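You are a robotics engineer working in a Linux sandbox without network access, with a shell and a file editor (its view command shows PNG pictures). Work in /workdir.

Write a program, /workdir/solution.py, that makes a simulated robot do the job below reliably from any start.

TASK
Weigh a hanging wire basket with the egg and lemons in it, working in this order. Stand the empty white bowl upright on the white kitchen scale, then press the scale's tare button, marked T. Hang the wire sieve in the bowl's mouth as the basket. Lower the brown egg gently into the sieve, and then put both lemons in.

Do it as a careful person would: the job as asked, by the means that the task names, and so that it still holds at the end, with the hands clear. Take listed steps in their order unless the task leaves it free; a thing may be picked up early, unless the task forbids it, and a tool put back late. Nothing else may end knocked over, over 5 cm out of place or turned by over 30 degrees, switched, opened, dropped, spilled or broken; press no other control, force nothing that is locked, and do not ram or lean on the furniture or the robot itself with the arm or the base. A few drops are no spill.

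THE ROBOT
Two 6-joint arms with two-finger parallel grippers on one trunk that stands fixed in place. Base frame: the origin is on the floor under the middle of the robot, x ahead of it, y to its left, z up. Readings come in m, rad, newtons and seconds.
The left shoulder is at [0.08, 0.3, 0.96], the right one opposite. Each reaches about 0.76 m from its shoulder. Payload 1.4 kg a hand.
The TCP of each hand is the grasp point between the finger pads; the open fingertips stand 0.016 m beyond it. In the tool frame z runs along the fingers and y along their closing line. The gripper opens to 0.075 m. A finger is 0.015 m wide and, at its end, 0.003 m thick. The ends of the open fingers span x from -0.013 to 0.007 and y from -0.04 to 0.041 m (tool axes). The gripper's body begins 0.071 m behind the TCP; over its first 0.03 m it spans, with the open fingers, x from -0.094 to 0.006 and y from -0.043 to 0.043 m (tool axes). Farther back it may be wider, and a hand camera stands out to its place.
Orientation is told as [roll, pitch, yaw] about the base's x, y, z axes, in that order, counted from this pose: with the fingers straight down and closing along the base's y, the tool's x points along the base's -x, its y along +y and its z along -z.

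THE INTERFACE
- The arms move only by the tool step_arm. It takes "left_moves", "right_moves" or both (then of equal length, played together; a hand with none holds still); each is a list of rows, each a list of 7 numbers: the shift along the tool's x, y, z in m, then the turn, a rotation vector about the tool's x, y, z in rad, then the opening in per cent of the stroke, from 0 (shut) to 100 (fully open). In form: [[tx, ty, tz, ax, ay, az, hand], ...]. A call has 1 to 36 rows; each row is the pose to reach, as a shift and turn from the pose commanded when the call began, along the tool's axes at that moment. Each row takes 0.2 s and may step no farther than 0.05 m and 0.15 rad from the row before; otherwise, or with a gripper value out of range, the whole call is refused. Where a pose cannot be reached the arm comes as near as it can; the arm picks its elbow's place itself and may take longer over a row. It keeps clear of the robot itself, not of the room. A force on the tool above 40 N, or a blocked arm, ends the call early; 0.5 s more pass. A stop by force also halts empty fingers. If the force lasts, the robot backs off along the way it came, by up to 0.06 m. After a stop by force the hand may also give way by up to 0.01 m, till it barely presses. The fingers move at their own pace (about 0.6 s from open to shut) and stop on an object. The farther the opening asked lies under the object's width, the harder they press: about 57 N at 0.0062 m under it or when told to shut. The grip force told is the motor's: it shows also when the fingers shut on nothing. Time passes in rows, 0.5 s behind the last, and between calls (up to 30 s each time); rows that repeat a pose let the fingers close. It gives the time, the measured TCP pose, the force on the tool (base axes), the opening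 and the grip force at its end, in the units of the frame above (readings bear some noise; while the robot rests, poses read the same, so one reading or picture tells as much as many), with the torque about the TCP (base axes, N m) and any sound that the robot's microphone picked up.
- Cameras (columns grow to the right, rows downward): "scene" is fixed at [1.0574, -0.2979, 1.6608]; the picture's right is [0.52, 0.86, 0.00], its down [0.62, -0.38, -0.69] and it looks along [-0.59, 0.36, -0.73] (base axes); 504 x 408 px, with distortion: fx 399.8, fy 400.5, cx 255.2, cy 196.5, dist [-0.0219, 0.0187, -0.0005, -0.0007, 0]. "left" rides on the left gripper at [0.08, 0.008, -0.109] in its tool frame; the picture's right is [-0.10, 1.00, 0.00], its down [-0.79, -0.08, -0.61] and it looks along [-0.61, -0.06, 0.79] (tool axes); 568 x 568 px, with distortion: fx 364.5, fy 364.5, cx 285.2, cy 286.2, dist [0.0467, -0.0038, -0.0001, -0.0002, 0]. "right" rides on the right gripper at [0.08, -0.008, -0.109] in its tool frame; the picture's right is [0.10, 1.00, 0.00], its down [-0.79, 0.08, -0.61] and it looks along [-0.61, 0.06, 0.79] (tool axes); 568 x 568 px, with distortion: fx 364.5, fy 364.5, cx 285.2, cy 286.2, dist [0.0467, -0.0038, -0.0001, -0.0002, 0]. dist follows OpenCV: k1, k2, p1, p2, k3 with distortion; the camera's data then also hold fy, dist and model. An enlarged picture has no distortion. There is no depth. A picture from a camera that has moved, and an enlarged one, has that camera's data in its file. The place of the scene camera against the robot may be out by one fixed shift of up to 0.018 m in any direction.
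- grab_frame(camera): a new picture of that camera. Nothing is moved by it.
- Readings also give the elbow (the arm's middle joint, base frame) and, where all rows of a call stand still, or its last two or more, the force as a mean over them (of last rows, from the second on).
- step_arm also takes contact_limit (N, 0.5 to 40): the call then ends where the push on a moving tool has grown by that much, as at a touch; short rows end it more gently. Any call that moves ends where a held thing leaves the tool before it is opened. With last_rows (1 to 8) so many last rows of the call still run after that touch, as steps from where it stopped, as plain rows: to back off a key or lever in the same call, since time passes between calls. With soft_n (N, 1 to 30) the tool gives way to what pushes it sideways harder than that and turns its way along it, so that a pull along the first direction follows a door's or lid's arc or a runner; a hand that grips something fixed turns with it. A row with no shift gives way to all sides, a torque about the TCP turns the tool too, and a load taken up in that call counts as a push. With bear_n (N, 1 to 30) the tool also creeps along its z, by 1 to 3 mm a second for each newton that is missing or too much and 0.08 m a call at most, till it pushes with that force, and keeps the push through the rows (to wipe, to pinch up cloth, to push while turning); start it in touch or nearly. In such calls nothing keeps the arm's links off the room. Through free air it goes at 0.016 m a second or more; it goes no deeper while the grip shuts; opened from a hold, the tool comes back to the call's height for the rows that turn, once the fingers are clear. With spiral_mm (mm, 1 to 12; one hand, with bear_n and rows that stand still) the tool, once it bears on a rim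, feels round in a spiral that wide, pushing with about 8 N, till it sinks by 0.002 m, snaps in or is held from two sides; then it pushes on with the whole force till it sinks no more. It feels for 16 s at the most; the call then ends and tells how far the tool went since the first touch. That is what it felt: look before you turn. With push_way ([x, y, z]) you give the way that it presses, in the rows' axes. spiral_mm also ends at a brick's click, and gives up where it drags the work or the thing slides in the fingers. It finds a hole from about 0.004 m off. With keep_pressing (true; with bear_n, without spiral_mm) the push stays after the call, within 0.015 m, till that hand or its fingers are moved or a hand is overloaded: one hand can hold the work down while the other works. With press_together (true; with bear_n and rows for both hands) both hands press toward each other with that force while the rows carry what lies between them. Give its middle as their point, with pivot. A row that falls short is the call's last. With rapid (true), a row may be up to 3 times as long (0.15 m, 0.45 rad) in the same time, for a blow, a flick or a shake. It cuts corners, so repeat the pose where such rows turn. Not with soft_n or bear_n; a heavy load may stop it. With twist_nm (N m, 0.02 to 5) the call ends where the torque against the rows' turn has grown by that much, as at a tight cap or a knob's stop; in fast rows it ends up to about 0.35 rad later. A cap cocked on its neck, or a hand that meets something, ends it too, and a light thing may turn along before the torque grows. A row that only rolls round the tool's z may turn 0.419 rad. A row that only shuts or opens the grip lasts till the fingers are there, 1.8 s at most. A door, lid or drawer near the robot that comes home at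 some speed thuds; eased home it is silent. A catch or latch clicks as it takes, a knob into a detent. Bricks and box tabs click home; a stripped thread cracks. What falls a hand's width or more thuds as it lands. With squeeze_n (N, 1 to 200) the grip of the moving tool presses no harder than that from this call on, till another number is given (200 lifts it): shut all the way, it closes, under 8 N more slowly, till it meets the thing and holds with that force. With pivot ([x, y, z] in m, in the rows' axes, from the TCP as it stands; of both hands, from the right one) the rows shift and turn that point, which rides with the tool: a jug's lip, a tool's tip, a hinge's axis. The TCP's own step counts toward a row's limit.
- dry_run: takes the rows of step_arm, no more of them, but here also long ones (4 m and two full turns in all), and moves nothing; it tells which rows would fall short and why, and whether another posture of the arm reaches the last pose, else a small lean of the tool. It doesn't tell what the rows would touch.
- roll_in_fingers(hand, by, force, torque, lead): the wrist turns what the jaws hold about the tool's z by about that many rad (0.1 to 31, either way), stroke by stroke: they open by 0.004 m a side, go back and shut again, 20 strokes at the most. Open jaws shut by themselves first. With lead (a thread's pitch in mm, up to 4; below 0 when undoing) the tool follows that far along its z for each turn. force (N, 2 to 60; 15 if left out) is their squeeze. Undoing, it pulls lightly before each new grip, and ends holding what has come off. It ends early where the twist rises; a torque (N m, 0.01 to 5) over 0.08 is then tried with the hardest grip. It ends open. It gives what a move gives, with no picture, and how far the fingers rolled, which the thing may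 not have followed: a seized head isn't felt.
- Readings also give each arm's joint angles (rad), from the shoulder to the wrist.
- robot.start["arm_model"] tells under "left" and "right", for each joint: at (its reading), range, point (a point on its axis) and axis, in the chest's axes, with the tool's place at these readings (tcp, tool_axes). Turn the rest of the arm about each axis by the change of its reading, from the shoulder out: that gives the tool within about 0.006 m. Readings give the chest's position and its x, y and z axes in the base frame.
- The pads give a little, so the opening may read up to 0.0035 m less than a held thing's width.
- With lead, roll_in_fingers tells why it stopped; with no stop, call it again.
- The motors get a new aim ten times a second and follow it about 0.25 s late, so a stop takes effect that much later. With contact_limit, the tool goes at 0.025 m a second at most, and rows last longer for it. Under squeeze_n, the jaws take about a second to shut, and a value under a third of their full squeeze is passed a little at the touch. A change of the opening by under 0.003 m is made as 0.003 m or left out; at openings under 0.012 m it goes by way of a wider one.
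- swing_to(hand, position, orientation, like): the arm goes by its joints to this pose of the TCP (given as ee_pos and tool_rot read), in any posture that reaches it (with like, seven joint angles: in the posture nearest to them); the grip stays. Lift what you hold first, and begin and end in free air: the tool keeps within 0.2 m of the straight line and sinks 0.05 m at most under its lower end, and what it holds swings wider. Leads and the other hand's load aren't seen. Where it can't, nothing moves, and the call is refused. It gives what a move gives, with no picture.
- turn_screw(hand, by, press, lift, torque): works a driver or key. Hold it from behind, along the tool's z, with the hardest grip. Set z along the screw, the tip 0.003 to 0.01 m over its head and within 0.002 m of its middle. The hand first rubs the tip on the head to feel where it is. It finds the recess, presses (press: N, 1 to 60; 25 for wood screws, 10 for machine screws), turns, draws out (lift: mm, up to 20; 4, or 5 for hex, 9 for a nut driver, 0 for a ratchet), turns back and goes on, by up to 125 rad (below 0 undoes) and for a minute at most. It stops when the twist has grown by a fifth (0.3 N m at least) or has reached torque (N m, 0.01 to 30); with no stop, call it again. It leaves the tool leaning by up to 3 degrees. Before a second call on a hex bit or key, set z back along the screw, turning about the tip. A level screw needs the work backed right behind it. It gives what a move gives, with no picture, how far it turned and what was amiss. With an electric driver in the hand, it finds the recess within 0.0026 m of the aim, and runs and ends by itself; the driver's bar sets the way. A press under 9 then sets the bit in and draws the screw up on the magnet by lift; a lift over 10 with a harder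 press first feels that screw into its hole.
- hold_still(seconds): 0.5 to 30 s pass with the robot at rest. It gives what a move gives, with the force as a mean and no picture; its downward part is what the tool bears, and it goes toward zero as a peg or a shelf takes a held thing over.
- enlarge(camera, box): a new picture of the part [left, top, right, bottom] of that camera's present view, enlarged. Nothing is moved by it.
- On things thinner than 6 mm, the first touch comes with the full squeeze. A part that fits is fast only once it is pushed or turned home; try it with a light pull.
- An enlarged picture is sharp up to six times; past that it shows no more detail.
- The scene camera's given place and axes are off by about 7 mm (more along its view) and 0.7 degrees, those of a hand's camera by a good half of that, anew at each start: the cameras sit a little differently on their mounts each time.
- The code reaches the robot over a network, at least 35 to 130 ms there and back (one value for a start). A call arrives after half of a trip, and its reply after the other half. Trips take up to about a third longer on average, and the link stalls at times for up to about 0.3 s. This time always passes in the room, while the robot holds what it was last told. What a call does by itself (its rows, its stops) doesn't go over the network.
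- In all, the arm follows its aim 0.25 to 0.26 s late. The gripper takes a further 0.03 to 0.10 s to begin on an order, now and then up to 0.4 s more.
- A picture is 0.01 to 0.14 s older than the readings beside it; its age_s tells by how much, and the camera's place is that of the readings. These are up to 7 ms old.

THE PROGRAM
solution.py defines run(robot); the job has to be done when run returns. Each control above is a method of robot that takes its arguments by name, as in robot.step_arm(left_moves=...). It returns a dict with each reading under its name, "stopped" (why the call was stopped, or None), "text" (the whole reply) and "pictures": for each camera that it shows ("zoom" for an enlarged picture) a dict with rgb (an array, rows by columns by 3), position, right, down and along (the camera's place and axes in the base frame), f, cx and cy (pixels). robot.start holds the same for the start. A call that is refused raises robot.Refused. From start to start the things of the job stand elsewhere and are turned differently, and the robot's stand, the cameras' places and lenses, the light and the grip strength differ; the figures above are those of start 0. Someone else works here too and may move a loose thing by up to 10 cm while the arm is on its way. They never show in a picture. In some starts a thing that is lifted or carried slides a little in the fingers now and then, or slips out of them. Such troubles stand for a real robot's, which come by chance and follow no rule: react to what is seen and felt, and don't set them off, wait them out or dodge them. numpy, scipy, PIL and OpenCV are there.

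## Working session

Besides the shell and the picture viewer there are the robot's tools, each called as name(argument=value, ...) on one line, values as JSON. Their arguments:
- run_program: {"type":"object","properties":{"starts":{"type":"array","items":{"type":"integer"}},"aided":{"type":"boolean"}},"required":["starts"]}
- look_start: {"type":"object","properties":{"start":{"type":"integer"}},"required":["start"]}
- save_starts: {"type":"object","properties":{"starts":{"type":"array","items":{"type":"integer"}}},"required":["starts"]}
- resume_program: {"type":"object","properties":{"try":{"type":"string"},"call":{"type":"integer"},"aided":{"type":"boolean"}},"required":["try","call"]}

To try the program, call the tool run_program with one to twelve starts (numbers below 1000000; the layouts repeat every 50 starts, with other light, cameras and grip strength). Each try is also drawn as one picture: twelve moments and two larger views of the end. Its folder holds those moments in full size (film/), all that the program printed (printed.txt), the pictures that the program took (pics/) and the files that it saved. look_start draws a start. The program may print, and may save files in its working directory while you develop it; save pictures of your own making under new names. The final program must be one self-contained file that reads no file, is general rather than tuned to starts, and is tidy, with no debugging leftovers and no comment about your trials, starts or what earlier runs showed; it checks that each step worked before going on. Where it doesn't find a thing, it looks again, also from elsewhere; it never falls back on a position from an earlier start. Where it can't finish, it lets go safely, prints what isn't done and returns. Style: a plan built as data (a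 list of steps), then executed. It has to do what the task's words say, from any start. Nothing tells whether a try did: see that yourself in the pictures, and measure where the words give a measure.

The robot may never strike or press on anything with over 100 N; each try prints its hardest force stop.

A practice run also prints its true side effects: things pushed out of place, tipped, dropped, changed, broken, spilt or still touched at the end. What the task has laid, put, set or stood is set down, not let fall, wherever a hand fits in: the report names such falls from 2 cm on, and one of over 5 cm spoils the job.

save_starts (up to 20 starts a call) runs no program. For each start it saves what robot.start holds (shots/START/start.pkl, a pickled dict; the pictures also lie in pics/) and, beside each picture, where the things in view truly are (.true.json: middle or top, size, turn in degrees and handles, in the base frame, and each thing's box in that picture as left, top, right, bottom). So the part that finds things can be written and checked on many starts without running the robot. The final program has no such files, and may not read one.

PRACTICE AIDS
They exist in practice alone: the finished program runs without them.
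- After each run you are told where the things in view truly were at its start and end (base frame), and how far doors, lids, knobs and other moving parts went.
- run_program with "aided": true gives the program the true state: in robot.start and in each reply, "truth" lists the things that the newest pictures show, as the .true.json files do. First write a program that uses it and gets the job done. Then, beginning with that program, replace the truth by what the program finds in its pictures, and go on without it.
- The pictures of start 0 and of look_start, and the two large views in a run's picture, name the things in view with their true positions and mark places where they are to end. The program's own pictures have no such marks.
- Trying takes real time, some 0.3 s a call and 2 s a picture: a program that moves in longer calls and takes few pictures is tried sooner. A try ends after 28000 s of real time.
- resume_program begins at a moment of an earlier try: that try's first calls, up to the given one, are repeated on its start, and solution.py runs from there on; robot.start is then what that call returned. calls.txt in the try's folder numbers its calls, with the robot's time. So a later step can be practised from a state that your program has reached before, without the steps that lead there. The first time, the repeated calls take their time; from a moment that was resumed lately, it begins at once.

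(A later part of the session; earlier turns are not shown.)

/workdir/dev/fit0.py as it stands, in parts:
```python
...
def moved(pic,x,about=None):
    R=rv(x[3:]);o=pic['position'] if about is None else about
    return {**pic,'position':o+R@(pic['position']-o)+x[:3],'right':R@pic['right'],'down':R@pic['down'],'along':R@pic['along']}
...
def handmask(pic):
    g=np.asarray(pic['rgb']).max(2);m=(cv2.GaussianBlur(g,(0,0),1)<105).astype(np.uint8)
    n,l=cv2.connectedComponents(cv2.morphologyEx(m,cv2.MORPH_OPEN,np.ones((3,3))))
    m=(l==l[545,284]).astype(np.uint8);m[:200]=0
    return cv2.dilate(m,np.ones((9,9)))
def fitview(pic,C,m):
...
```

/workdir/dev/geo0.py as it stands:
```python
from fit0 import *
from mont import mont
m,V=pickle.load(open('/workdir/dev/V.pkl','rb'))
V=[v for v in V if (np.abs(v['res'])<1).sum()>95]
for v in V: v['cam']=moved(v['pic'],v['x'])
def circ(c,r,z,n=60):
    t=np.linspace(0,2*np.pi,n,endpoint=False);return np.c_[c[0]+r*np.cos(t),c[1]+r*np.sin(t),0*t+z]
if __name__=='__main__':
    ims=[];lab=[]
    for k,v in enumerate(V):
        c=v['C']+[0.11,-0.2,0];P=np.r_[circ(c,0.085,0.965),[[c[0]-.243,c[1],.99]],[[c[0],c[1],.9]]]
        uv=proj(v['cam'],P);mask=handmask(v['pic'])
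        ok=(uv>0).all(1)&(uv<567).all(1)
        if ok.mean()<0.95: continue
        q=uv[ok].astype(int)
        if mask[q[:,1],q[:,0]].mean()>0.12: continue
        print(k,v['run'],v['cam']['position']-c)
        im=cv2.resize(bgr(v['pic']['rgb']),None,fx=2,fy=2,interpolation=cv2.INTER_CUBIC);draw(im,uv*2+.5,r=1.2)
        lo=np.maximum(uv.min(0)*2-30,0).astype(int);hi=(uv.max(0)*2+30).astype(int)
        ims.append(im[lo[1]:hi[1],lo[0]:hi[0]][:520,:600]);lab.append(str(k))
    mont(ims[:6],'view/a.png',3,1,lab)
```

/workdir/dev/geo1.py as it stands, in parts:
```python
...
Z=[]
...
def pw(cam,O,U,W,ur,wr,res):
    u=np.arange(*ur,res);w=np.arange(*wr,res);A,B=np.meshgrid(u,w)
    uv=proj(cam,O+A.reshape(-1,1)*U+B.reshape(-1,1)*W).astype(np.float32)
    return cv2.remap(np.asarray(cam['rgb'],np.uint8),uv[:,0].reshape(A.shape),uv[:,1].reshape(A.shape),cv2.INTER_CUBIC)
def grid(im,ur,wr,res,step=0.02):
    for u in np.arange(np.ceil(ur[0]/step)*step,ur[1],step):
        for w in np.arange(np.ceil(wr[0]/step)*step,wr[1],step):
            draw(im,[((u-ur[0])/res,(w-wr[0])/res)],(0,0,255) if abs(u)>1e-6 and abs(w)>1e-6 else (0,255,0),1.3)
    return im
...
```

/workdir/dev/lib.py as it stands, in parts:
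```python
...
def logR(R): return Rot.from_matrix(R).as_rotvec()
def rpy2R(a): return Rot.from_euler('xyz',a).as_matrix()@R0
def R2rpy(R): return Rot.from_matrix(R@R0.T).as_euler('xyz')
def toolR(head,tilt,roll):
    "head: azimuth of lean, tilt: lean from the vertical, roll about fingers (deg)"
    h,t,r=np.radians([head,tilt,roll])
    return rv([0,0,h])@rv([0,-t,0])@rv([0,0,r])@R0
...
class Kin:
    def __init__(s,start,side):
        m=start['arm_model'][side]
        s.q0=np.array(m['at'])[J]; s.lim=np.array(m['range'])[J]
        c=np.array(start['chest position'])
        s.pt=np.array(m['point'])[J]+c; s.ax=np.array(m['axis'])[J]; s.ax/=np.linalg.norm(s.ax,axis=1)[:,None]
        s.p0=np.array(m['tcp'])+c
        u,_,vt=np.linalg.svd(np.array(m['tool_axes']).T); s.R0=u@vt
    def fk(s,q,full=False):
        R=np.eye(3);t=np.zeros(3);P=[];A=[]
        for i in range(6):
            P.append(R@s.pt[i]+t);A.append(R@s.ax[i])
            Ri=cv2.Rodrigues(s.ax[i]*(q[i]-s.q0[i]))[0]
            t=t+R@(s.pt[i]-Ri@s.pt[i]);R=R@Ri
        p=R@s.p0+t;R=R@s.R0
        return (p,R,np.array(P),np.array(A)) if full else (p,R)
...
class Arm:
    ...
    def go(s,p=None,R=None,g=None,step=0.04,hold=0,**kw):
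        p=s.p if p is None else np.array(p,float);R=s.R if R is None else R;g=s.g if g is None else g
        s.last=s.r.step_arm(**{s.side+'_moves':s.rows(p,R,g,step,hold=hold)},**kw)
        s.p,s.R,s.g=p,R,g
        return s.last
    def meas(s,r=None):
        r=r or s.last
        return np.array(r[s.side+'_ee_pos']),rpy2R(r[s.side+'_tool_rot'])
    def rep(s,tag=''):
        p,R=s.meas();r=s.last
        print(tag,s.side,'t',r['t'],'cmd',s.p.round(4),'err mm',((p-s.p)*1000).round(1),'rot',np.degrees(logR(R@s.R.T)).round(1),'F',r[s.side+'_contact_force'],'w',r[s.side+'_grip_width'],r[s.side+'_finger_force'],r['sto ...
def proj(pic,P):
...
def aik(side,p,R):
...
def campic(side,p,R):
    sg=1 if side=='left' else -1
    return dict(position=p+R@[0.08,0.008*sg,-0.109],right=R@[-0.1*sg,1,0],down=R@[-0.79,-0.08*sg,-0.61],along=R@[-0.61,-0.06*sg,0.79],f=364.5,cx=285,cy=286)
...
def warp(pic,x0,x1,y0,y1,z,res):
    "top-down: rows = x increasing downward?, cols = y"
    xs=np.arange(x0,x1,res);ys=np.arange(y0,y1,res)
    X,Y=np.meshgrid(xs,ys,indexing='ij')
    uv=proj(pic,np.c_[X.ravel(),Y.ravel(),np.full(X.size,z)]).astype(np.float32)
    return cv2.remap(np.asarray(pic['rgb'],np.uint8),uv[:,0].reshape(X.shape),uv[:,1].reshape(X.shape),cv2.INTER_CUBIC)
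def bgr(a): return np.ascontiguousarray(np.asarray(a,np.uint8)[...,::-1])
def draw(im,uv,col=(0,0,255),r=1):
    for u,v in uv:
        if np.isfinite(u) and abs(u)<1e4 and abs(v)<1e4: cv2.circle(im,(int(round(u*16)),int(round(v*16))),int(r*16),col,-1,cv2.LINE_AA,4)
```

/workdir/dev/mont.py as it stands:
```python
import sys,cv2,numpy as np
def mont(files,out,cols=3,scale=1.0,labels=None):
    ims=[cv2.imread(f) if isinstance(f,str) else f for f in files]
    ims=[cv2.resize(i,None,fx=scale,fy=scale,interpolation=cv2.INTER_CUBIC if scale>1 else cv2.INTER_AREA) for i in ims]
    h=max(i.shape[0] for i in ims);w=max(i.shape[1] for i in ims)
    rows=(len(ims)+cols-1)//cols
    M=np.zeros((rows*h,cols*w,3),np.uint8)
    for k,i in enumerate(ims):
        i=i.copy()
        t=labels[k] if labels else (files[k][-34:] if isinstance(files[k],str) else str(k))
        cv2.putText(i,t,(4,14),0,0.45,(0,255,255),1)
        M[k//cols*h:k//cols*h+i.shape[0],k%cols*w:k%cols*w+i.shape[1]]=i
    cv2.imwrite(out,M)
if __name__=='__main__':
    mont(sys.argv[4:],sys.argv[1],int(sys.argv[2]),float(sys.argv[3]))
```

View /workdir/view/a.png

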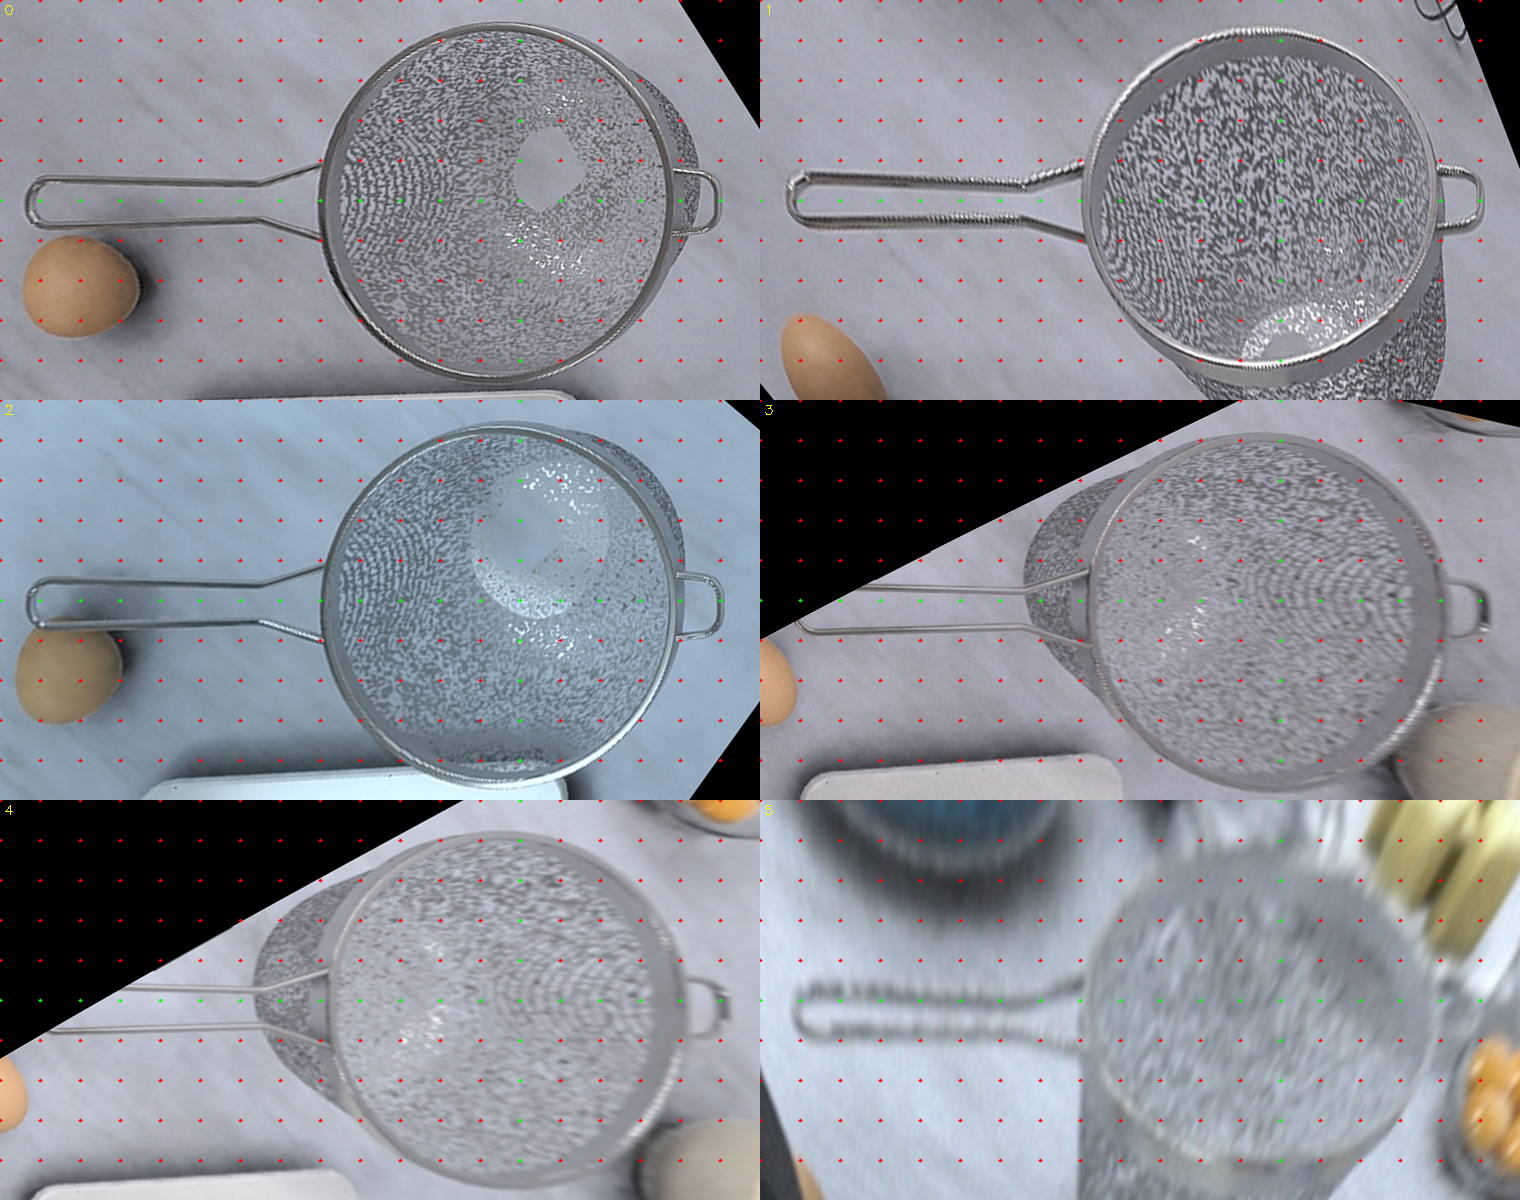

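```bash
cd /workdir; cat > solution.py <<'E'
import sys; sys.path.insert(0,'/workdir/dev')
from lib import *
def run(robot):
    S=robot.start; sc=S['pictures']['scene']
    log=dict(start=S,views=[],zooms=[])
    def zoom(P,half):
        u,v=proj(sc,np.array(P))[0];half=half*sc['f']/np.linalg.norm(P-sc['position'])
        r=robot.enlarge(camera='scene',box=[max(0,int(u-half*1.23)),max(0,int(v-half)),min(504,int(u+half*1.23)),min(408,int(v+half))])
        return r['pictures']['zoom']
    A={s:Arm(robot,s) for s in('left','right')}
    for s,a in A.items():
        sg=1 if s=='left' else -1
        a.go([0.29,0.3*sg,1.02]); a.go([0.28,0.42*sg,1.12],toolR(25*sg,30,0))
    a=A['right']
    def shot(tag):
        p,R=a.meas()
        log['zooms'].append(dict(tag=tag,p=p,R=R,w=a.last['right_grip_width'],pic=zoom(p+R@[-0.02,0,-0.07],0.13),hand=robot.grab_frame(camera='right')['pictures']['right']))
    p=np.array([0.56,-0.12,1.1]);d=p+[-.04,0,.05]-sc['position'];d/=np.linalg.norm(d)
    head=np.degrees(np.arctan2(-d[1],-d[0]));tilt=np.degrees(np.arcsin(-d[2]));print(head,tilt)
    for roll in(0,90):
        R=toolR(head,tilt,roll);print(aik('right',p,R))
        a.go(p,R,100,hold=2);a.rep();shot(f'roll{roll} open')
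        a.go(g=0,hold=4);shot(f'roll{roll} shut')
    a.go([0.6,-0.15,1.2],toolR(head,90,0),100)
    a.go([0.6,-0.15,1.25],toolR(head,125,0),100,hold=2);a.rep();shot('front')
    a.go(g=50,hold=3);shot('front half')
    a.go([0.45,-0.3,1.15],toolR(0,50,0),100)
    a.go([0.28,-0.42,1.12],toolR(-25,30,0))
    a=A['left']
    for p,R in (([0.45,0.12,1.08],toolR(-40,20,-40)),([0.55,0.04,1.04],toolR(-30,42,-60)),([0.6,0.03,1.0],toolR(-30,55,-40)),([0.55,0.05,1.02],toolR(-30,45,40))):
        p=np.array(p);print(aik('left',p,R),campic('left',p,R)['position'])
        r=a.go(p,R,hold=2);a.rep()
        log['views'].append(dict(side='left',pic=robot.grab_frame(camera='left')['pictures']['left'],r={k:v for k,v in r.items() if k not in('truth','pictures')}))
    pickle.dump(log,open('log.pkl','wb'))
E
```

```text
(no output)
```

run_program(starts=[0], aided=true)

```text
start 0: the program ran to its end; ended at 35 s after 33 calls; force stops 0; side effects: none; picture: runs/005_start0/film.png
truly, at the start (base frame, m): cereal bowl middle [0.58, 0.21, 0.934], turned -180.0 degrees; kitchen scale pan top [0.578, 0.01, 0.918], turned -90.0 degrees; kitchen scale tare button middle [0.474, -0.045, 0.919], slid to -0.0 (shut 0.0, open 0.002); sieve middle [0.6, -0.19, 0.946], turned -180.0 degrees; egg middle [0.42, -0.14, 0.92], turned -22.0 degrees; lemon middle [0.449, 0.17, 0.928]; lemon middle [0.506, 0.342, 0.929]; glass mixing bowl middle [0.5, -0.51, 0.959], turned -90.0 degrees; top baking unit drawer middle [0.584, -0.338, 0.771], slid to 0.0 (shut 0.0, open 0.475); second baking unit drawer middle [0.584, -0.338, 0.629], slid to 0.0 (shut 0.0, open 0.475); kitchen scale middle [0.56, 0.01, 0.909], turned -90.0 degrees; biscuit dough middle [0.7, 0.35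, 0.912]; right baking cupboard door middle [0.386, 0.184, 0.506], turned to 0.0 degrees (shut 0.0, open 108.0); whisk middle [0.689, -0.502, 0.922], turned 62.0 degrees
truly, at the end (base frame, m): cereal bowl middle [0.58, 0.21, 0.934], turned -180.0 degrees; kitchen scale pan top [0.578, 0.01, 0.918], turned -90.0 degrees; kitchen scale tare button middle [0.474, -0.045, 0.919], slid to -0.0 (shut 0.0, open 0.002); sieve middle [0.6, -0.19, 0.946], turned -180.0 degrees; egg middle [0.42, -0.14, 0.92], turned -22.0 degrees; lemon middle [0.449, 0.17, 0.928]; lemon middle [0.506, 0.342, 0.929]; kitchen scale middle [0.56, 0.01, 0.909], turned -90.0 degrees; teaspoon middle [0.74, 0.15, 0.907], turned 2.0 degrees; pastry brush middle [0.75, 0.21, 0.906], turned -2.0 degrees; biscuit dough middle [0.7, 0.35, 0.912]; icing bowl middle [0.955, 0.095, 0.927], turned -90.0 degrees; filling bowl middle [0.95, -0.05, 0.927], turned -90.0 degrees; ring biscuit middle [0.898, 0.29, 0.909], turned -5.0 degrees
truly, parts that move: kitchen scale tare button slides from 0 (shut) to 2 (open) mm: -0 at the start, -0 to -0 on the way, -0 at the end; top baking unit drawer slides from 0 (shut) to 475 (open) mm: 0 at the start, 0 to 0 on the way, 0 at the end; second baking unit drawer slides from 0 (shut) to 475 (open) mm: 0 at the start, 0 to 0 on the way, 0 at the end; right baking cupboard door turns from 0 (shut) to 108 (open) degrees: 0 at the start, 0 to 0 on the way, 0 at the end
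-18.316522990674137 42.061360693514594
(array([[0.44978015, 0.85890933, 0.2403    , 1.46731683, 2.0556752 ,
        0.62345426]]), array([-0.02690971]), array([0.06857317]))
 right t 9.0 cmd [ 0.56 -0.12  1.1 ] err mm [-31.8 -35.3   3.5] rot [ 1.   0.9 -0.4] F [-3.4, -1.9, -2.5] w 0.075 0.0 None q [0.4, 0.752, 0.0, 0.335, 1.473, 2.012, 0.595]
(array([[ 0.56106227,  0.9132766 ,  0.2403    ,  1.4666243 ,  2.11373737,
        -0.83828318]]), array([-0.02025237]), array([0.0692657]))
 right t 12.2 cmd [ 0.56 -0.12  1.1 ] err mm [-34.  -36.4   4. ] rot [ 53.4 -16.8 -63. ] F [-2.9, -1.5, 1.1] w 0.0749 0.0 None q [0.41, 0.782, 0.0, 0.274, 1.506, 2.023, 0.492]
 right t 17.9 cmd [ 0.6  -0.15  1.25] err mm [-115.9  -71.7 -129.6] rot [ 60.6  30.3 -30.9] F [5.8, 4.8, 4.6] w 0.075 0.0 None q [0.487, 0.426, 0.0, 0.976, 1.522, 2.674, 1.822]
(array([[ 0.48289742,  0.55352512,  0.70188395,  1.54455339,  1.49768381,
        -0.9007489 ]]), array([0.01367952]), array([-0.00866339])) [0.41802194 0.22196075 1.16322506]
 left t 27.9 cmd [0.45 0.12 1.08] err mm [-0.5  2.4  2.4] rot [-0.2 -0.8  0.8] F [-4.8, 3.4, -4.1] w 0.075 0.1 None q [0.482, 0.531, 0.0, 0.733, 1.522, 1.504, -0.89]
(array([[ 0.56206971,  0.57189765,  1.03430076,  0.80272401,  1.5965349 ,
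        -1.01860176]]), array([0.04012562]), array([0.73316599])) [0.50219283 0.15222029 1.09887343]
 left t 29.7 cmd [0.55 0.04 1.04] err mm [-0.8  1.5  6.5] rot [-0.7 -0.1  0.3] F [-2.3, 2.6, 0.2] w 0.075 0.0 None q [0.56, 0.565, 0.0, 1.021, 0.815, 1.59, -1.009]
(array([[ 0.50641107,  0.61664732,  1.23490111,  0.33018254,  1.55671721,
        -0.70799081]]), array([0.06249055]), array([1.19999111])) [0.52356323 0.14058538 1.01653161]
 left t 31.6 cmd [0.6  0.03 1.  ] err mm [-0.3 -0.1  9.2] rot [-0.1 -0.9 -0.3] F [0.3, -1.5, 1.4] w 0.075 0.2 None q [0.508, 0.606, 0.0, 1.225, 0.337, 1.559, -0.714]
(array([[0.40043203, 0.5395504 , 1.16313821, 0.65730798, 1.48381468,
        0.61081913]]), array([0.05395352]), array([0.87858202])) [0.41992671 0.07279609 1.05010447]
 left t 34.8 cmd [0.55 0.05 1.02] err mm [ 4.  -1.8 -4.4] rot [ 0.8 -0.2 -0.2] F [5.2, -2.2, 1.7] w 0.075 0.1 None q [0.403, 0.564, 0.0, 1.14, 0.66, 1.494, 0.6]
```

```bash
cd /workdir; python3 - <<'E'
s=open('solution.py').read()
i=s.index("    p=np.array([0.56,-0.12,1.1])");j=s.index("    pickle.dump")
s=s[:i]+'''    rng=np.random.default_rng(0)
    a.go([0.4,-0.25,1.15],toolR(0,40,0))
    for ax in(0,1,2):
        N=200000;P=np.c_[rng.uniform(.45,.75,N),rng.uniform(-.3,.1,N),rng.uniform(1.08,1.3,N)];Rs=Rot.random(N,random_state=1).as_matrix()
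        q,mm,jm=aik('right',P,Rs);c=P+Rs@[-.02,0,-.05];d=c-sc['position'];d/=np.linalg.norm(d,axis=1)[:,None]
        ok=(mm>0.02)&(jm>0.1)&((P+Rs@[.08,0,-.11])[:,2]>1.05)&((P+Rs@[-.04,0,-.24])[:,2]>1.07)
        sco=np.abs((d*Rs[:,:,ax]).sum(1))*ok+0.02*c[:,0];k=sco.argmax();print(sco[k],P[k],q[k])
        a.last=robot.swing_to(hand='right',position=list(P[k]),orientation=list(R2rpy(Rs[k])));a.p,a.R=P[k],Rs[k]
        a.go(g=100,hold=4);a.rep();shot('open')
        a.go(g=0,hold=4);shot('shut')
'''+s[j:]
open('solution.py','w').write(s)
E
python3 - <<'E'
import sys; sys.path.insert(0,'dev')
from lib import *
from mont import mont
L=pickle.load(open('runs/005_start0/log.pkl','rb'))
mont([bgr(v['pic']['rgb']) for v in L['views'][1:]],'view/b.png',3,1)
E
```

```text
(no output)
```

run_program(starts=[0])

```text
start 0: the program crashed; ended at 8 s after 6 calls; force stops 0; side effects: none; picture: runs/006_start0/film.png
truly, at the start (base frame, m): cereal bowl middle [0.58, 0.21, 0.934], turned -180.0 degrees; kitchen scale pan top [0.578, 0.01, 0.918], turned -90.0 degrees; kitchen scale tare button middle [0.474, -0.045, 0.919], slid to -0.0 (shut 0.0, open 0.002); sieve middle [0.6, -0.19, 0.946], turned -180.0 degrees; egg middle [0.42, -0.14, 0.92], turned -22.0 degrees; lemon middle [0.449, 0.17, 0.928]; lemon middle [0.506, 0.342, 0.929]; glass mixing bowl middle [0.5, -0.51, 0.959], turned -90.0 degrees; top baking unit drawer middle [0.584, -0.338, 0.771], slid to 0.0 (shut 0.0, open 0.475); second baking unit drawer middle [0.584, -0.338, 0.629], slid to 0.0 (shut 0.0, open 0.475); kitchen scale middle [0.56, 0.01, 0.909], turned -90.0 degrees; biscuit dough middle [0.7, 0.35, 0.912]; right baking cupboard door middle [0.386, 0.184, 0.506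], turned to 0.0 degrees (shut 0.0, open 108.0); whisk middle [0.689, -0.502, 0.922], turned 62.0 degrees
truly, at the end (base frame, m): cereal bowl middle [0.58, 0.21, 0.934], turned -180.0 degrees; kitchen scale pan top [0.578, 0.01, 0.918], turned -90.0 degrees; kitchen scale tare button middle [0.474, -0.045, 0.919], slid to -0.0 (shut 0.0, open 0.002); sieve middle [0.6, -0.19, 0.946], turned -180.0 degrees; egg middle [0.42, -0.14, 0.92], turned -22.0 degrees; lemon middle [0.449, 0.17, 0.928]; lemon middle [0.506, 0.342, 0.929]; glass mixing bowl middle [0.5, -0.51, 0.959], turned -90.0 degrees; kitchen scale middle [0.56, 0.01, 0.909], turned -90.0 degrees
truly, parts that move: kitchen scale tare button slides from 0 (shut) to 2 (open) mm: -0 at the start, -0 to -0 on the way, -0 at the end; top baking unit drawer slides from 0 (shut) to 475 (open) mm: 0 at the start, 0 to 0 on the way, 0 at the end; second baking unit drawer slides from 0 (shut) to 475 (open) mm: 0 at the start, 0 to 0 on the way, 0 at the end; right baking cupboard door turns from 0 (shut) to 108 (open) degrees: 0 at the start, 0 to 0 on the way, 0 at the end
1.0105450137056704 [0.53611699 0.07043787 1.17249813] [ 0.40727777  0.76379975  1.26544807 -1.05260443  0.73360907  1.28276743]
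Traceback (most recent call last):
  File "solution.py", line 25, in run
    a.last=robot.swing_to(hand='right',position=list(P[k]),orientation=list(R2rpy(Rs[k])));a.p,a.R=P[k],Rs[k]
           ~~~~~~~~~~~~~~^^^^^^^^^^^^^^^^^^^^^^^^^^^^^^^^^^^^^^^^^^^^^^^^^^^^^^^^^^^^^^^^^
Refused: it found no way there; nothing moved
```

```bash
cd /workdir; cat >> dev/lib.py <<'E'

def go_joint(a,p,R):
    q0=aik(a.side,a.p,a.R)[0][0];q1=aik(a.side,p,R)[0][0]
    n=int(np.abs(q1-q0).sum()/0.11)+2
    poses=[a.kin.fk(q0+(q1-q0)*k/n) for k in range(1,n)]+[(p,R)]
    for i in range(0,n,16):
        ch=poses[i:i+16]
        a.last=a.r.step_arm(**{a.side+'_moves':[[*map(float,a.R.T@(pp-a.p)),*map(float,logR(a.R.T@RR)),a.g] for pp,RR in ch]})
        a.p,a.R=ch[-1]
E
sed -i "s/a.last=robot.swing_to.*$/go_joint(a,P[k],Rs[k])/" solution.py
```

```text
(no output)
```

run_program(starts=[0], aided=true)

```text
start 0: the program ran to its end; ended at 47 s after 31 calls; force stops 0; side effects: none; picture: runs/007_start0/film.png
truly, at the start (base frame, m): cereal bowl middle [0.58, 0.21, 0.934], turned -180.0 degrees; kitchen scale pan top [0.578, 0.01, 0.918], turned -90.0 degrees; kitchen scale tare button middle [0.474, -0.045, 0.919], slid to -0.0 (shut 0.0, open 0.002); sieve middle [0.6, -0.19, 0.946], turned -180.0 degrees; egg middle [0.42, -0.14, 0.92], turned -22.0 degrees; lemon middle [0.449, 0.17, 0.928]; lemon middle [0.506, 0.342, 0.929]; glass mixing bowl middle [0.5, -0.51, 0.959], turned -90.0 degrees; top baking unit drawer middle [0.584, -0.338, 0.771], slid to 0.0 (shut 0.0, open 0.475); second baking unit drawer middle [0.584, -0.338, 0.629], slid to 0.0 (shut 0.0, open 0.475); kitchen scale middle [0.56, 0.01, 0.909], turned -90.0 degrees; biscuit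 dough middle [0.7, 0.35, 0.912]; right baking cupboard door middle [0.386, 0.184, 0.506], turned to 0.0 degrees (shut 0.0, open 108.0); whisk middle [0.689, -0.502, 0.922], turned 62.0 degrees
truly, at the end (base frame, m): cereal bowl middle [0.58, 0.21, 0.934], turned -180.0 degrees; kitchen scale pan top [0.578, 0.01, 0.918], turned -90.0 degrees; kitchen scale tare button middle [0.474, -0.045, 0.919], slid to -0.0 (shut 0.0, open 0.002); sieve middle [0.6, -0.19, 0.946], turned -180.0 degrees; egg middle [0.42, -0.14, 0.92], turned -22.0 degrees; lemon middle [0.449, 0.17, 0.928]; lemon middle [0.506, 0.342, 0.929]
truly, parts that move: kitchen scale tare button slides from 0 (shut) to 2 (open) mm: -0 at the start, -0 to -0 on the way, -0 at the end; top baking unit drawer slides from 0 (shut) to 475 (open) mm: 0 at the start, 0 to 0 on the way, 0 at the end; second baking unit drawer slides from 0 (shut) to 475 (open) mm: 0 at the start, 0 to 0 on the way, 0 at the end; right baking cupboard door turns from 0 (shut) to 108 (open) degrees: 0 at the start, 0 to 0 on the way, 0 at the end
1.0105450137056704 [0.53611699 0.07043787 1.17249813] [ 0.40727777  0.76379975  1.26544807 -1.05260443  0.73360907  1.28276743]
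 right t 22.6 cmd [0.5361 0.0704 1.1725] err mm [ 0.6 -3.3  7.4] rot [ 0.4 -0.5 -0.9] F [-1.5, -0.6, 1.3] w 0.075 0.1 None q [0.403, 0.749, 0.0, 1.265, -1.044, 0.744, 1.276]
1.011200199898576 [0.59883727 0.01120588 1.24198156] [ 0.32691068  0.61013847  1.12179099 -0.61392901  0.67188931 -0.32850532]
 right t 33.1 cmd [0.5988 0.0112 1.242 ] err mm [  3.5   2.4 -10.1] rot [-0.2  1.1  0. ] F [1.1, 0.7, -0.3] w 0.0749 0.2 None q [0.33, 0.623, 0.0, 1.126, -0.613, 0.674, -0.326]
1.0128503005059755 [ 0.67943361 -0.21553491  1.29232637] [ 0.30432825  0.8605075   0.92347129 -1.04215089  1.97330231 -1.51149253]
 right t 45.1 cmd [ 0.6794 -0.2155  1.2923] err mm [-2.   1.4  3.9] rot [-0.1 -0.1  0.5] F [-6.5, -2.3, -1.5] w 0.075 0.1 None q [0.307, 0.848, 0.0, 0.929, -1.035, 1.969, -1.508]
```

```bash
cd /workdir; cat > dev/geo2.py <<'E'
from geo1 import *
import glob
L=pickle.load(open(sorted(glob.glob('runs/007_start0/log.pkl'))[-1],'rb'))
ims=[]
for k,z in enumerate(L['zooms']):
    R=z['R'];ax=k//2
    U,W=[(R[:,1],R[:,2]),(R[:,0],R[:,2]),(R[:,1],R[:,0])][ax]
    ur,wr=[((-.12,.12),(-.2,.04)),((-.12,.12),(-.2,.04)),((-.12,.12),(-.12,.12))][ax]
    O=z['p']+R@[[-0.01,0,0],[0,0,0],[0,0,-.06]][ax]
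    im=pw(z['pic'],O,U,W,ur,wr,.0005);im=(255*(im/255.)**0.55).astype(np.uint8)
    ims.append(grid(bgr(im),ur,wr,.0005,0.01 if 0 else .02))
mont([ims[i] for i in(0,2,4,1,3,5)],'view/a.png',3,1)
E
python3 dev/geo2.py
```

```text
(no output)
```

View /workdir/view/a.png

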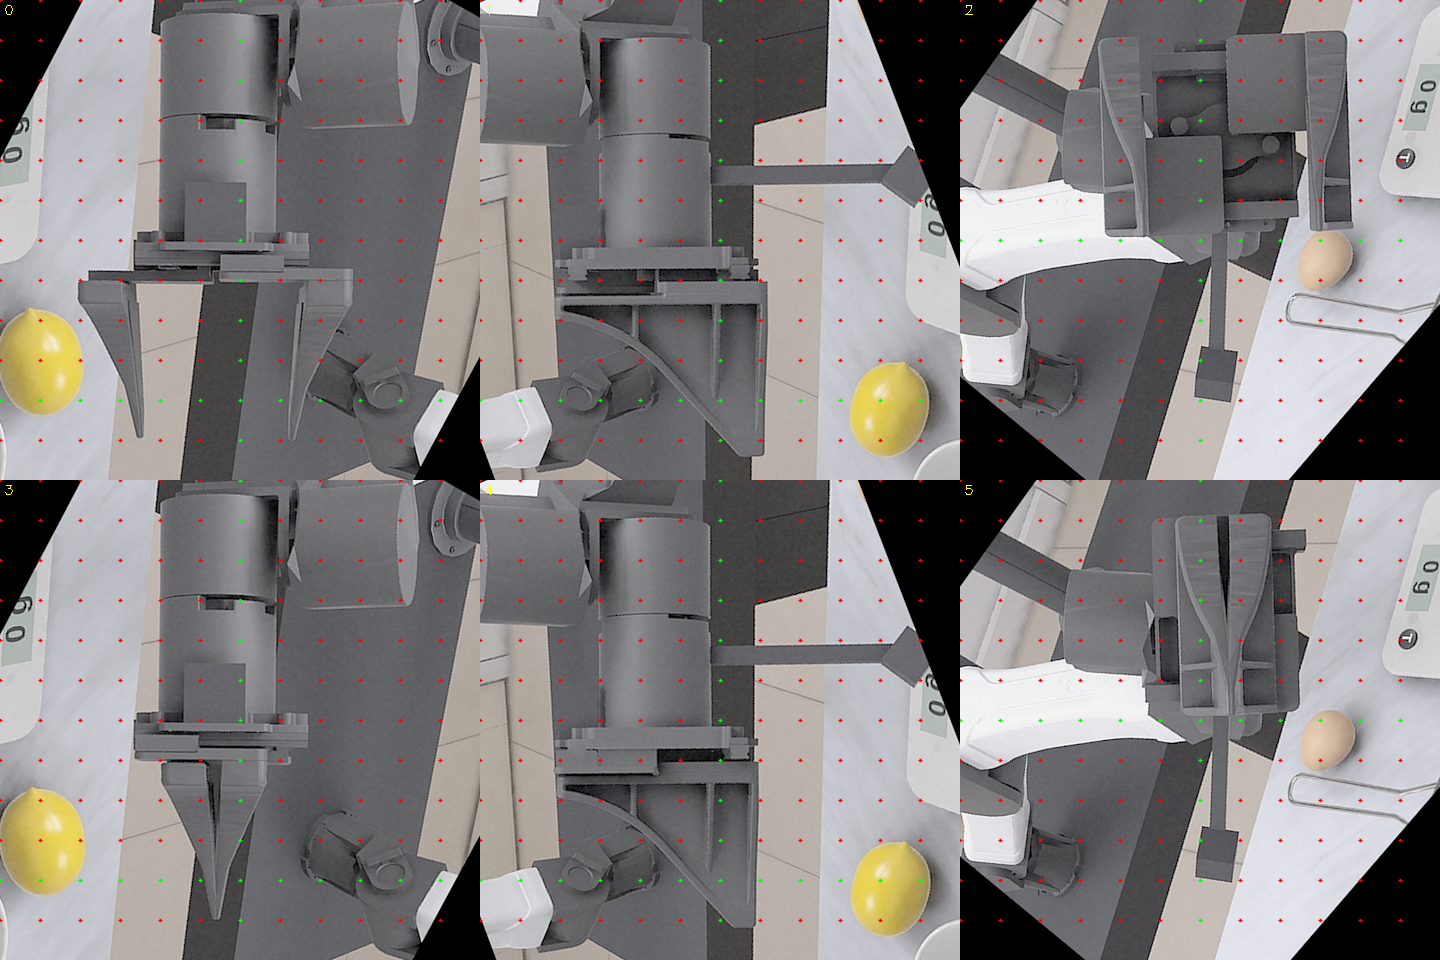

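```bash
cd /workdir; cat > dev/geo3.py <<'E'
from geo1 import *
def frame(C):
    t=np.radians(6.5);return np.array([C[0]+.11,C[1]-.2,.9]),rv([0,-t,0])
def sil(O,R,prof,cam):
    c=R.T@(cam['position']-O);out=[]
    prof=np.array(prof);h=np.linspace(prof[0,0],prof[-1,0],60);r=np.interp(h,prof[:,0],prof[:,1]);dr=np.gradient(r,h)
    rho,az=np.hypot(c[0],c[1]),np.arctan2(c[1],c[0])
    for hh,rr,d in zip(h,r,dr):
        k=(rr+d*(c[2]-hh))/rho
        if abs(k)<1:
            for s in(1,-1):a=az+s*np.arccos(k);out.append([rr*np.cos(a),rr*np.sin(a),hh])
    return np.array(out).reshape(-1,3)@R.T+O
def ring(O,R,h,r,n=40): return circ([0,0],r,h,n)@R.T+O
def crop(cam,sets,size=500):
    uv=np.concatenate([proj(cam,s) for s in sets if len(s)]);lo=uv.min(0)-8;hi=uv.max(0)+8;k=size/(hi-lo).max()
    im=cv2.warpAffine(bgr(cam['rgb']),np.array([[k,0,-lo[0]*k],[0,k,-lo[1]*k]]),(size,size),flags=cv2.INTER_CUBIC)
    for s,col in zip(sets,[(0,0,255),(0,200,0),(255,0,0),(255,0,255)]*3):
        if len(s):draw(im,(proj(cam,s)-lo)*k,col,1.1)
    return im
a=np.linspace(0,np.pi/2,30)
SP=np.r_[np.c_[0.072*(1-np.cos(a)**0.85),0.083*np.sin(a)**0.85],[[0.081,0.083]]]
BP=np.array([[0,.034],[.005,.036],[.012,.048],[.025,.060],[.04,.068],[.055,.073],[.068,.075]])
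if __name__=='__main__':
    L=pickle.load(open('runs/005_start0/log.pkl','rb'));C=Z[0]['C'];cams=[]
    for v in L['views']:
        x,tgt,n,ok,res=fitview(v['pic'],C,m);print(x.round(3),(abs(res)<1).sum());cams.append((moved(v['pic'],x),C))
    ims=[]
    for cam,C in [cams[1],cams[2],(Z[1]['cams'][0],Z[1]['C'])]:
        O,R=frame(C);ims.append(crop(cam,[sil(O,R,SP,cam),ring(O,R,.0815,.0865),ring(O,R,.07,.083)]))
    bow=[(z['cams'][2],z['T']['cereal bowl']['centre']) for z in Z[1:2]]
    c=[]
    for v in V:
        b=v['C']+[.02,.2,0];uv=proj(v['cam'],circ(b,.075,.95))
        if (uv>10).all() and (uv<557).all() and handmask(v['pic'])[uv[:,1].astype(int),uv[:,0].astype(int)].mean()<.05:
            d=v['cam']['position']-b;c.append((d[2]/np.linalg.norm(d),v['cam'],b))
    c.sort(key=lambda t:t[0]);bow+=[t[1:] for t in (c[0],c[2])]
    for cam,b in bow:
        O=np.array([b[0],b[1],.9]);R=np.eye(3);ims.append(crop(cam,[sil(O,R,BP,cam),ring(O,R,.0665,.075),ring(O,R,0,.034)]))
    mont(ims,'view/a.png',3,1)
E
python3 dev/geo3.py
```

```text
[-0.002  0.005  0.004  0.01   0.019 -0.006] 105
[ 0.003  0.013 -0.001  0.001  0.031 -0.028] 74
[-0.005  0.004 -0.003  0.022  0.018 -0.011] 30
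[-0.009  0.004  0.     0.011  0.025 -0.015] 45
```

View /workdir/view/a.png

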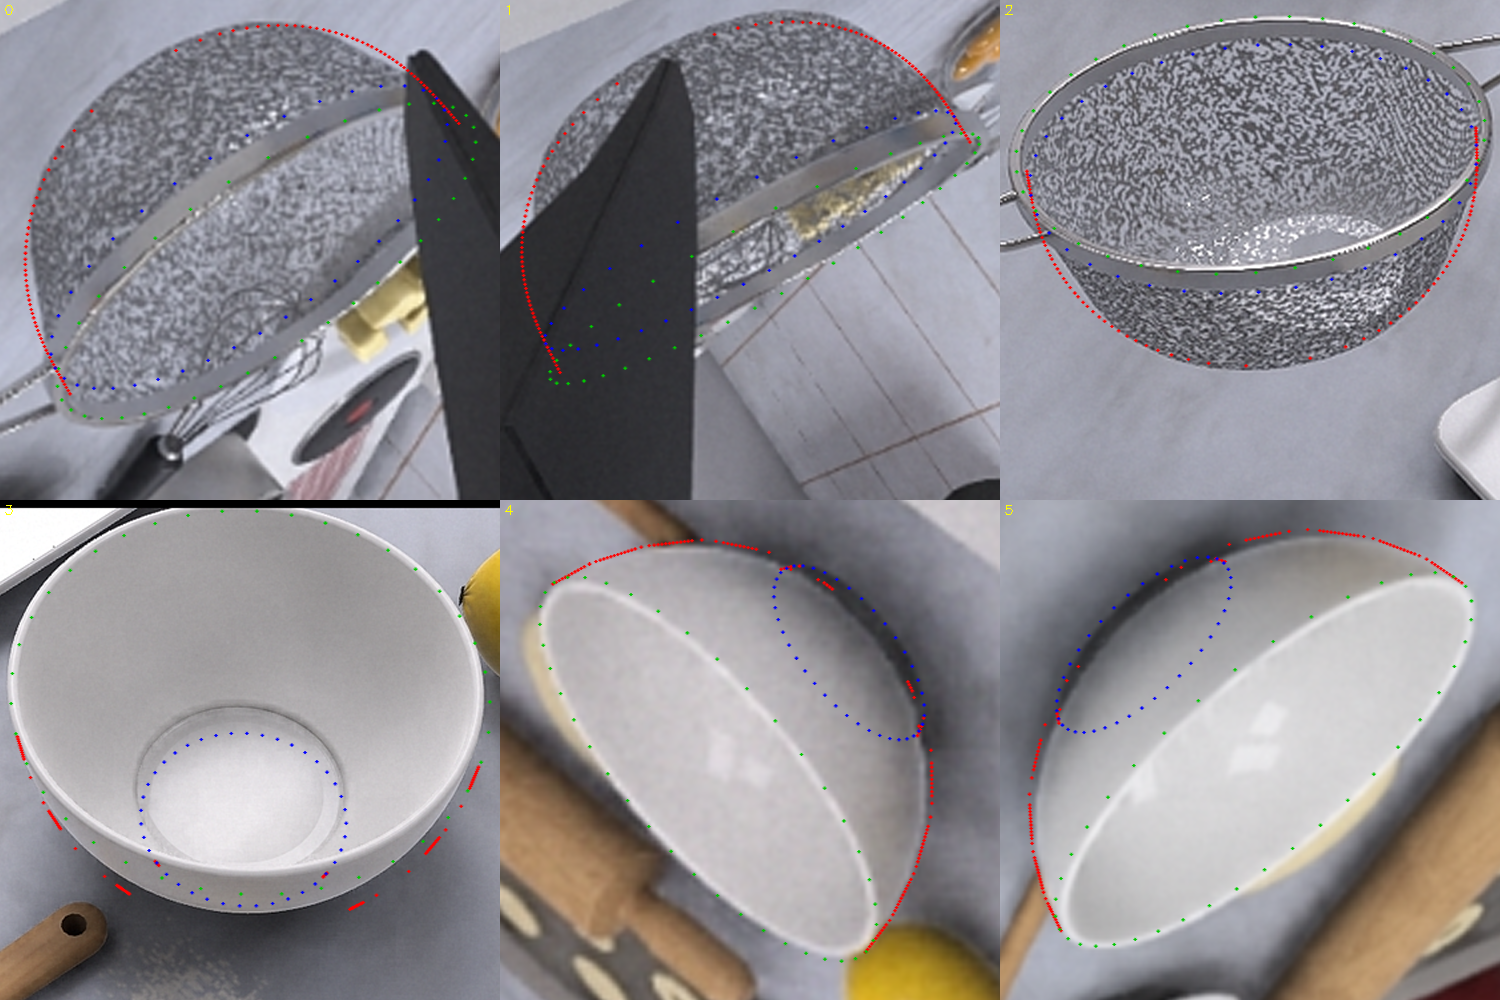

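```bash
cd /workdir
cat > dev/col.py <<'E'
import sys; sys.path.insert(0,'/workdir/dev')
from lib import *
np.set_printoptions(suppress=True,linewidth=170,precision=2)
out={}
for s in range(20):
    d=pickle.load(open(f'shots/{s}/start.pkl','rb'));pic=d['pictures']['scene'];T=json.load(open(f'shots/{s}/pics/000_scene.true.json'))['things']
    w=warp(pic,.45,.8,-.35,.35,.9,.005).reshape(-1,3);w=w[w.min(1)>20];g=np.median(w/w.mean(1,keepdims=True),0)
    out.setdefault('wb',[]).append(g)
    for t in T:
        if t['name'] in('egg','lemon','biscuit dough','cereal bowl') and 'box' in t:
            l,tp,r,b=t['box'];u,v=(l+r)//2,(tp+b)//2;k=max(2,(r-l)//5)
            if v<k or u<k or v>400 or u>500: continue
            c=np.median(pic['rgb'][v-k:v+k,u-k:u+k].reshape(-1,3),0)/g
            if c.sum()>170: out.setdefault(t['name'],[]).append(np.r_[(c[0]-c[2])/c.sum(),(c[0]-c[1])/c.sum(),(c[1]-c[2])/c.sum(),c.mean()/np.median(w)])
    uv=proj(pic,[[.3,0,0],[.2,.1,0],[.1,-.5,0]]).astype(int)
    for u,v in uv:
        if 0<u<500 and 0<v<400:
            c=pic['rgb'][v,u]/g
            if c.sum()>250 and c[0]>c[2]*1.1: out.setdefault('floor',[]).append(np.r_[(c[0]-c[2])/c.sum(),(c[0]-c[1])/c.sum(),(c[1]-c[2])/c.sum(),c.mean()/np.median(w)])
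for k,v in out.items(): v=np.array(v);print(k,len(v),v.min(0),np.median(v,0),v.max(0))
for s in range(0,20,3):
    d=pickle.load(open(f'shots/{s}/start.pkl','rb'))
    for side in('left',):
        p=d['pictures'][side];R=rpy2R(d[side+'_tool_rot']);print(p['f'],p['cx'],p['cy'],p['rgb'].shape,(R.T@(p['position']-d[side+'_ee_pos'])*1000),R.T@p['along']*100,R.T@p['right']*100)
E
python3 dev/col.py
cat > dev/fing.py <<'E'
import sys; sys.path.insert(0,'/workdir/dev')
from lib import *
from mont import mont
ims=[]
for s in(0,3,7):
    d=pickle.load(open(f'shots/{s}/start.pkl','rb'));side='right';p=d['pictures'][side];R=rpy2R(d[side+'_tool_rot']);t=np.array(d[side+'_ee_pos'])
    im=bgr(255*(p['rgb']/255.)**.6)
    inner=np.array([[-.005,0,.016],[-.03,0,-.012],[-.055,.001,-.037],[-.075,.002,-.05]])
    outer=np.array([[.006,.002,.016],[.006,.006,0],[.006,.01,-.02],[.006,.017,-.035],[.006,.026,-.052]])
    for sg in(1,-1):
        for c,col in((inner,(0,0,255)),(outer,(0,255,0))):
            draw(im,proj(p,t+((c+[0,.0375,0])*[1,sg,1])@R.T),col,2)
    ims.append(im[180:])
mont(ims,'view/a.png',3,1)
E
python3 dev/fing.py
```

```text
wb 20 [0.89 0.97 0.96] [0.98 0.98 1.04] [1.04 1.01 1.13]
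cereal bowl 20 [0.02 0.   0.01 0.82] [0.02 0.01 0.02 0.95] [0.03 0.01 0.02 1.16]
egg 20 [0.08 0.05 0.02 0.59] [0.17 0.09 0.09 0.81] [0.18 0.1  0.09 0.97]
lemon 40 [0.37 0.08 0.28 0.64] [0.41 0.09 0.32 0.77] [0.43 0.1  0.34 0.89]
biscuit dough 14 [0.1  0.02 0.08 1.06] [0.11 0.03 0.08 1.1 ] [0.12 0.03 0.08 1.16]
floor 6 [0.06 0.02 0.03 0.51] [0.09 0.03 0.06 0.82] [0.45 0.1  0.35 1.11]
364.5 285.2 286.2 (568, 568, 3) [  80.07    7.95 -110.28] [-60.92  -5.81  79.09] [-9.6  99.53 -0.09]
364.5 285.2 286.2 (568, 568, 3) [  80.33    7.6  -110.34] [-61.02  -6.05  78.99] [-9.81 99.52  0.04]
364.5 285.2 286.2 (568, 568, 3) [  80.06    7.95 -109.99] [-60.98  -5.85  79.05] [-9.72 99.54 -0.12]
364.5 285.2 286.2 (568, 568, 3) [  80.09    7.81 -110.36] [-60.97  -6.13  79.03] [-9.98 99.5   0.01]
364.5 285.2 286.2 (568, 568, 3) [  80.02    8.12 -110.36] [-61.06  -5.77  78.98] [-9.7  99.52 -0.22]
364.5 285.2 286.2 (568, 568, 3) [  80.      7.67 -109.91] [-60.93  -6.    79.07] [-9.79 99.52  0.01]
364.5 285.2 286.2 (568, 568, 3) [  80.05    7.62 -110.03] [-60.94  -5.76  79.09] [-9.73 99.52 -0.25]
```

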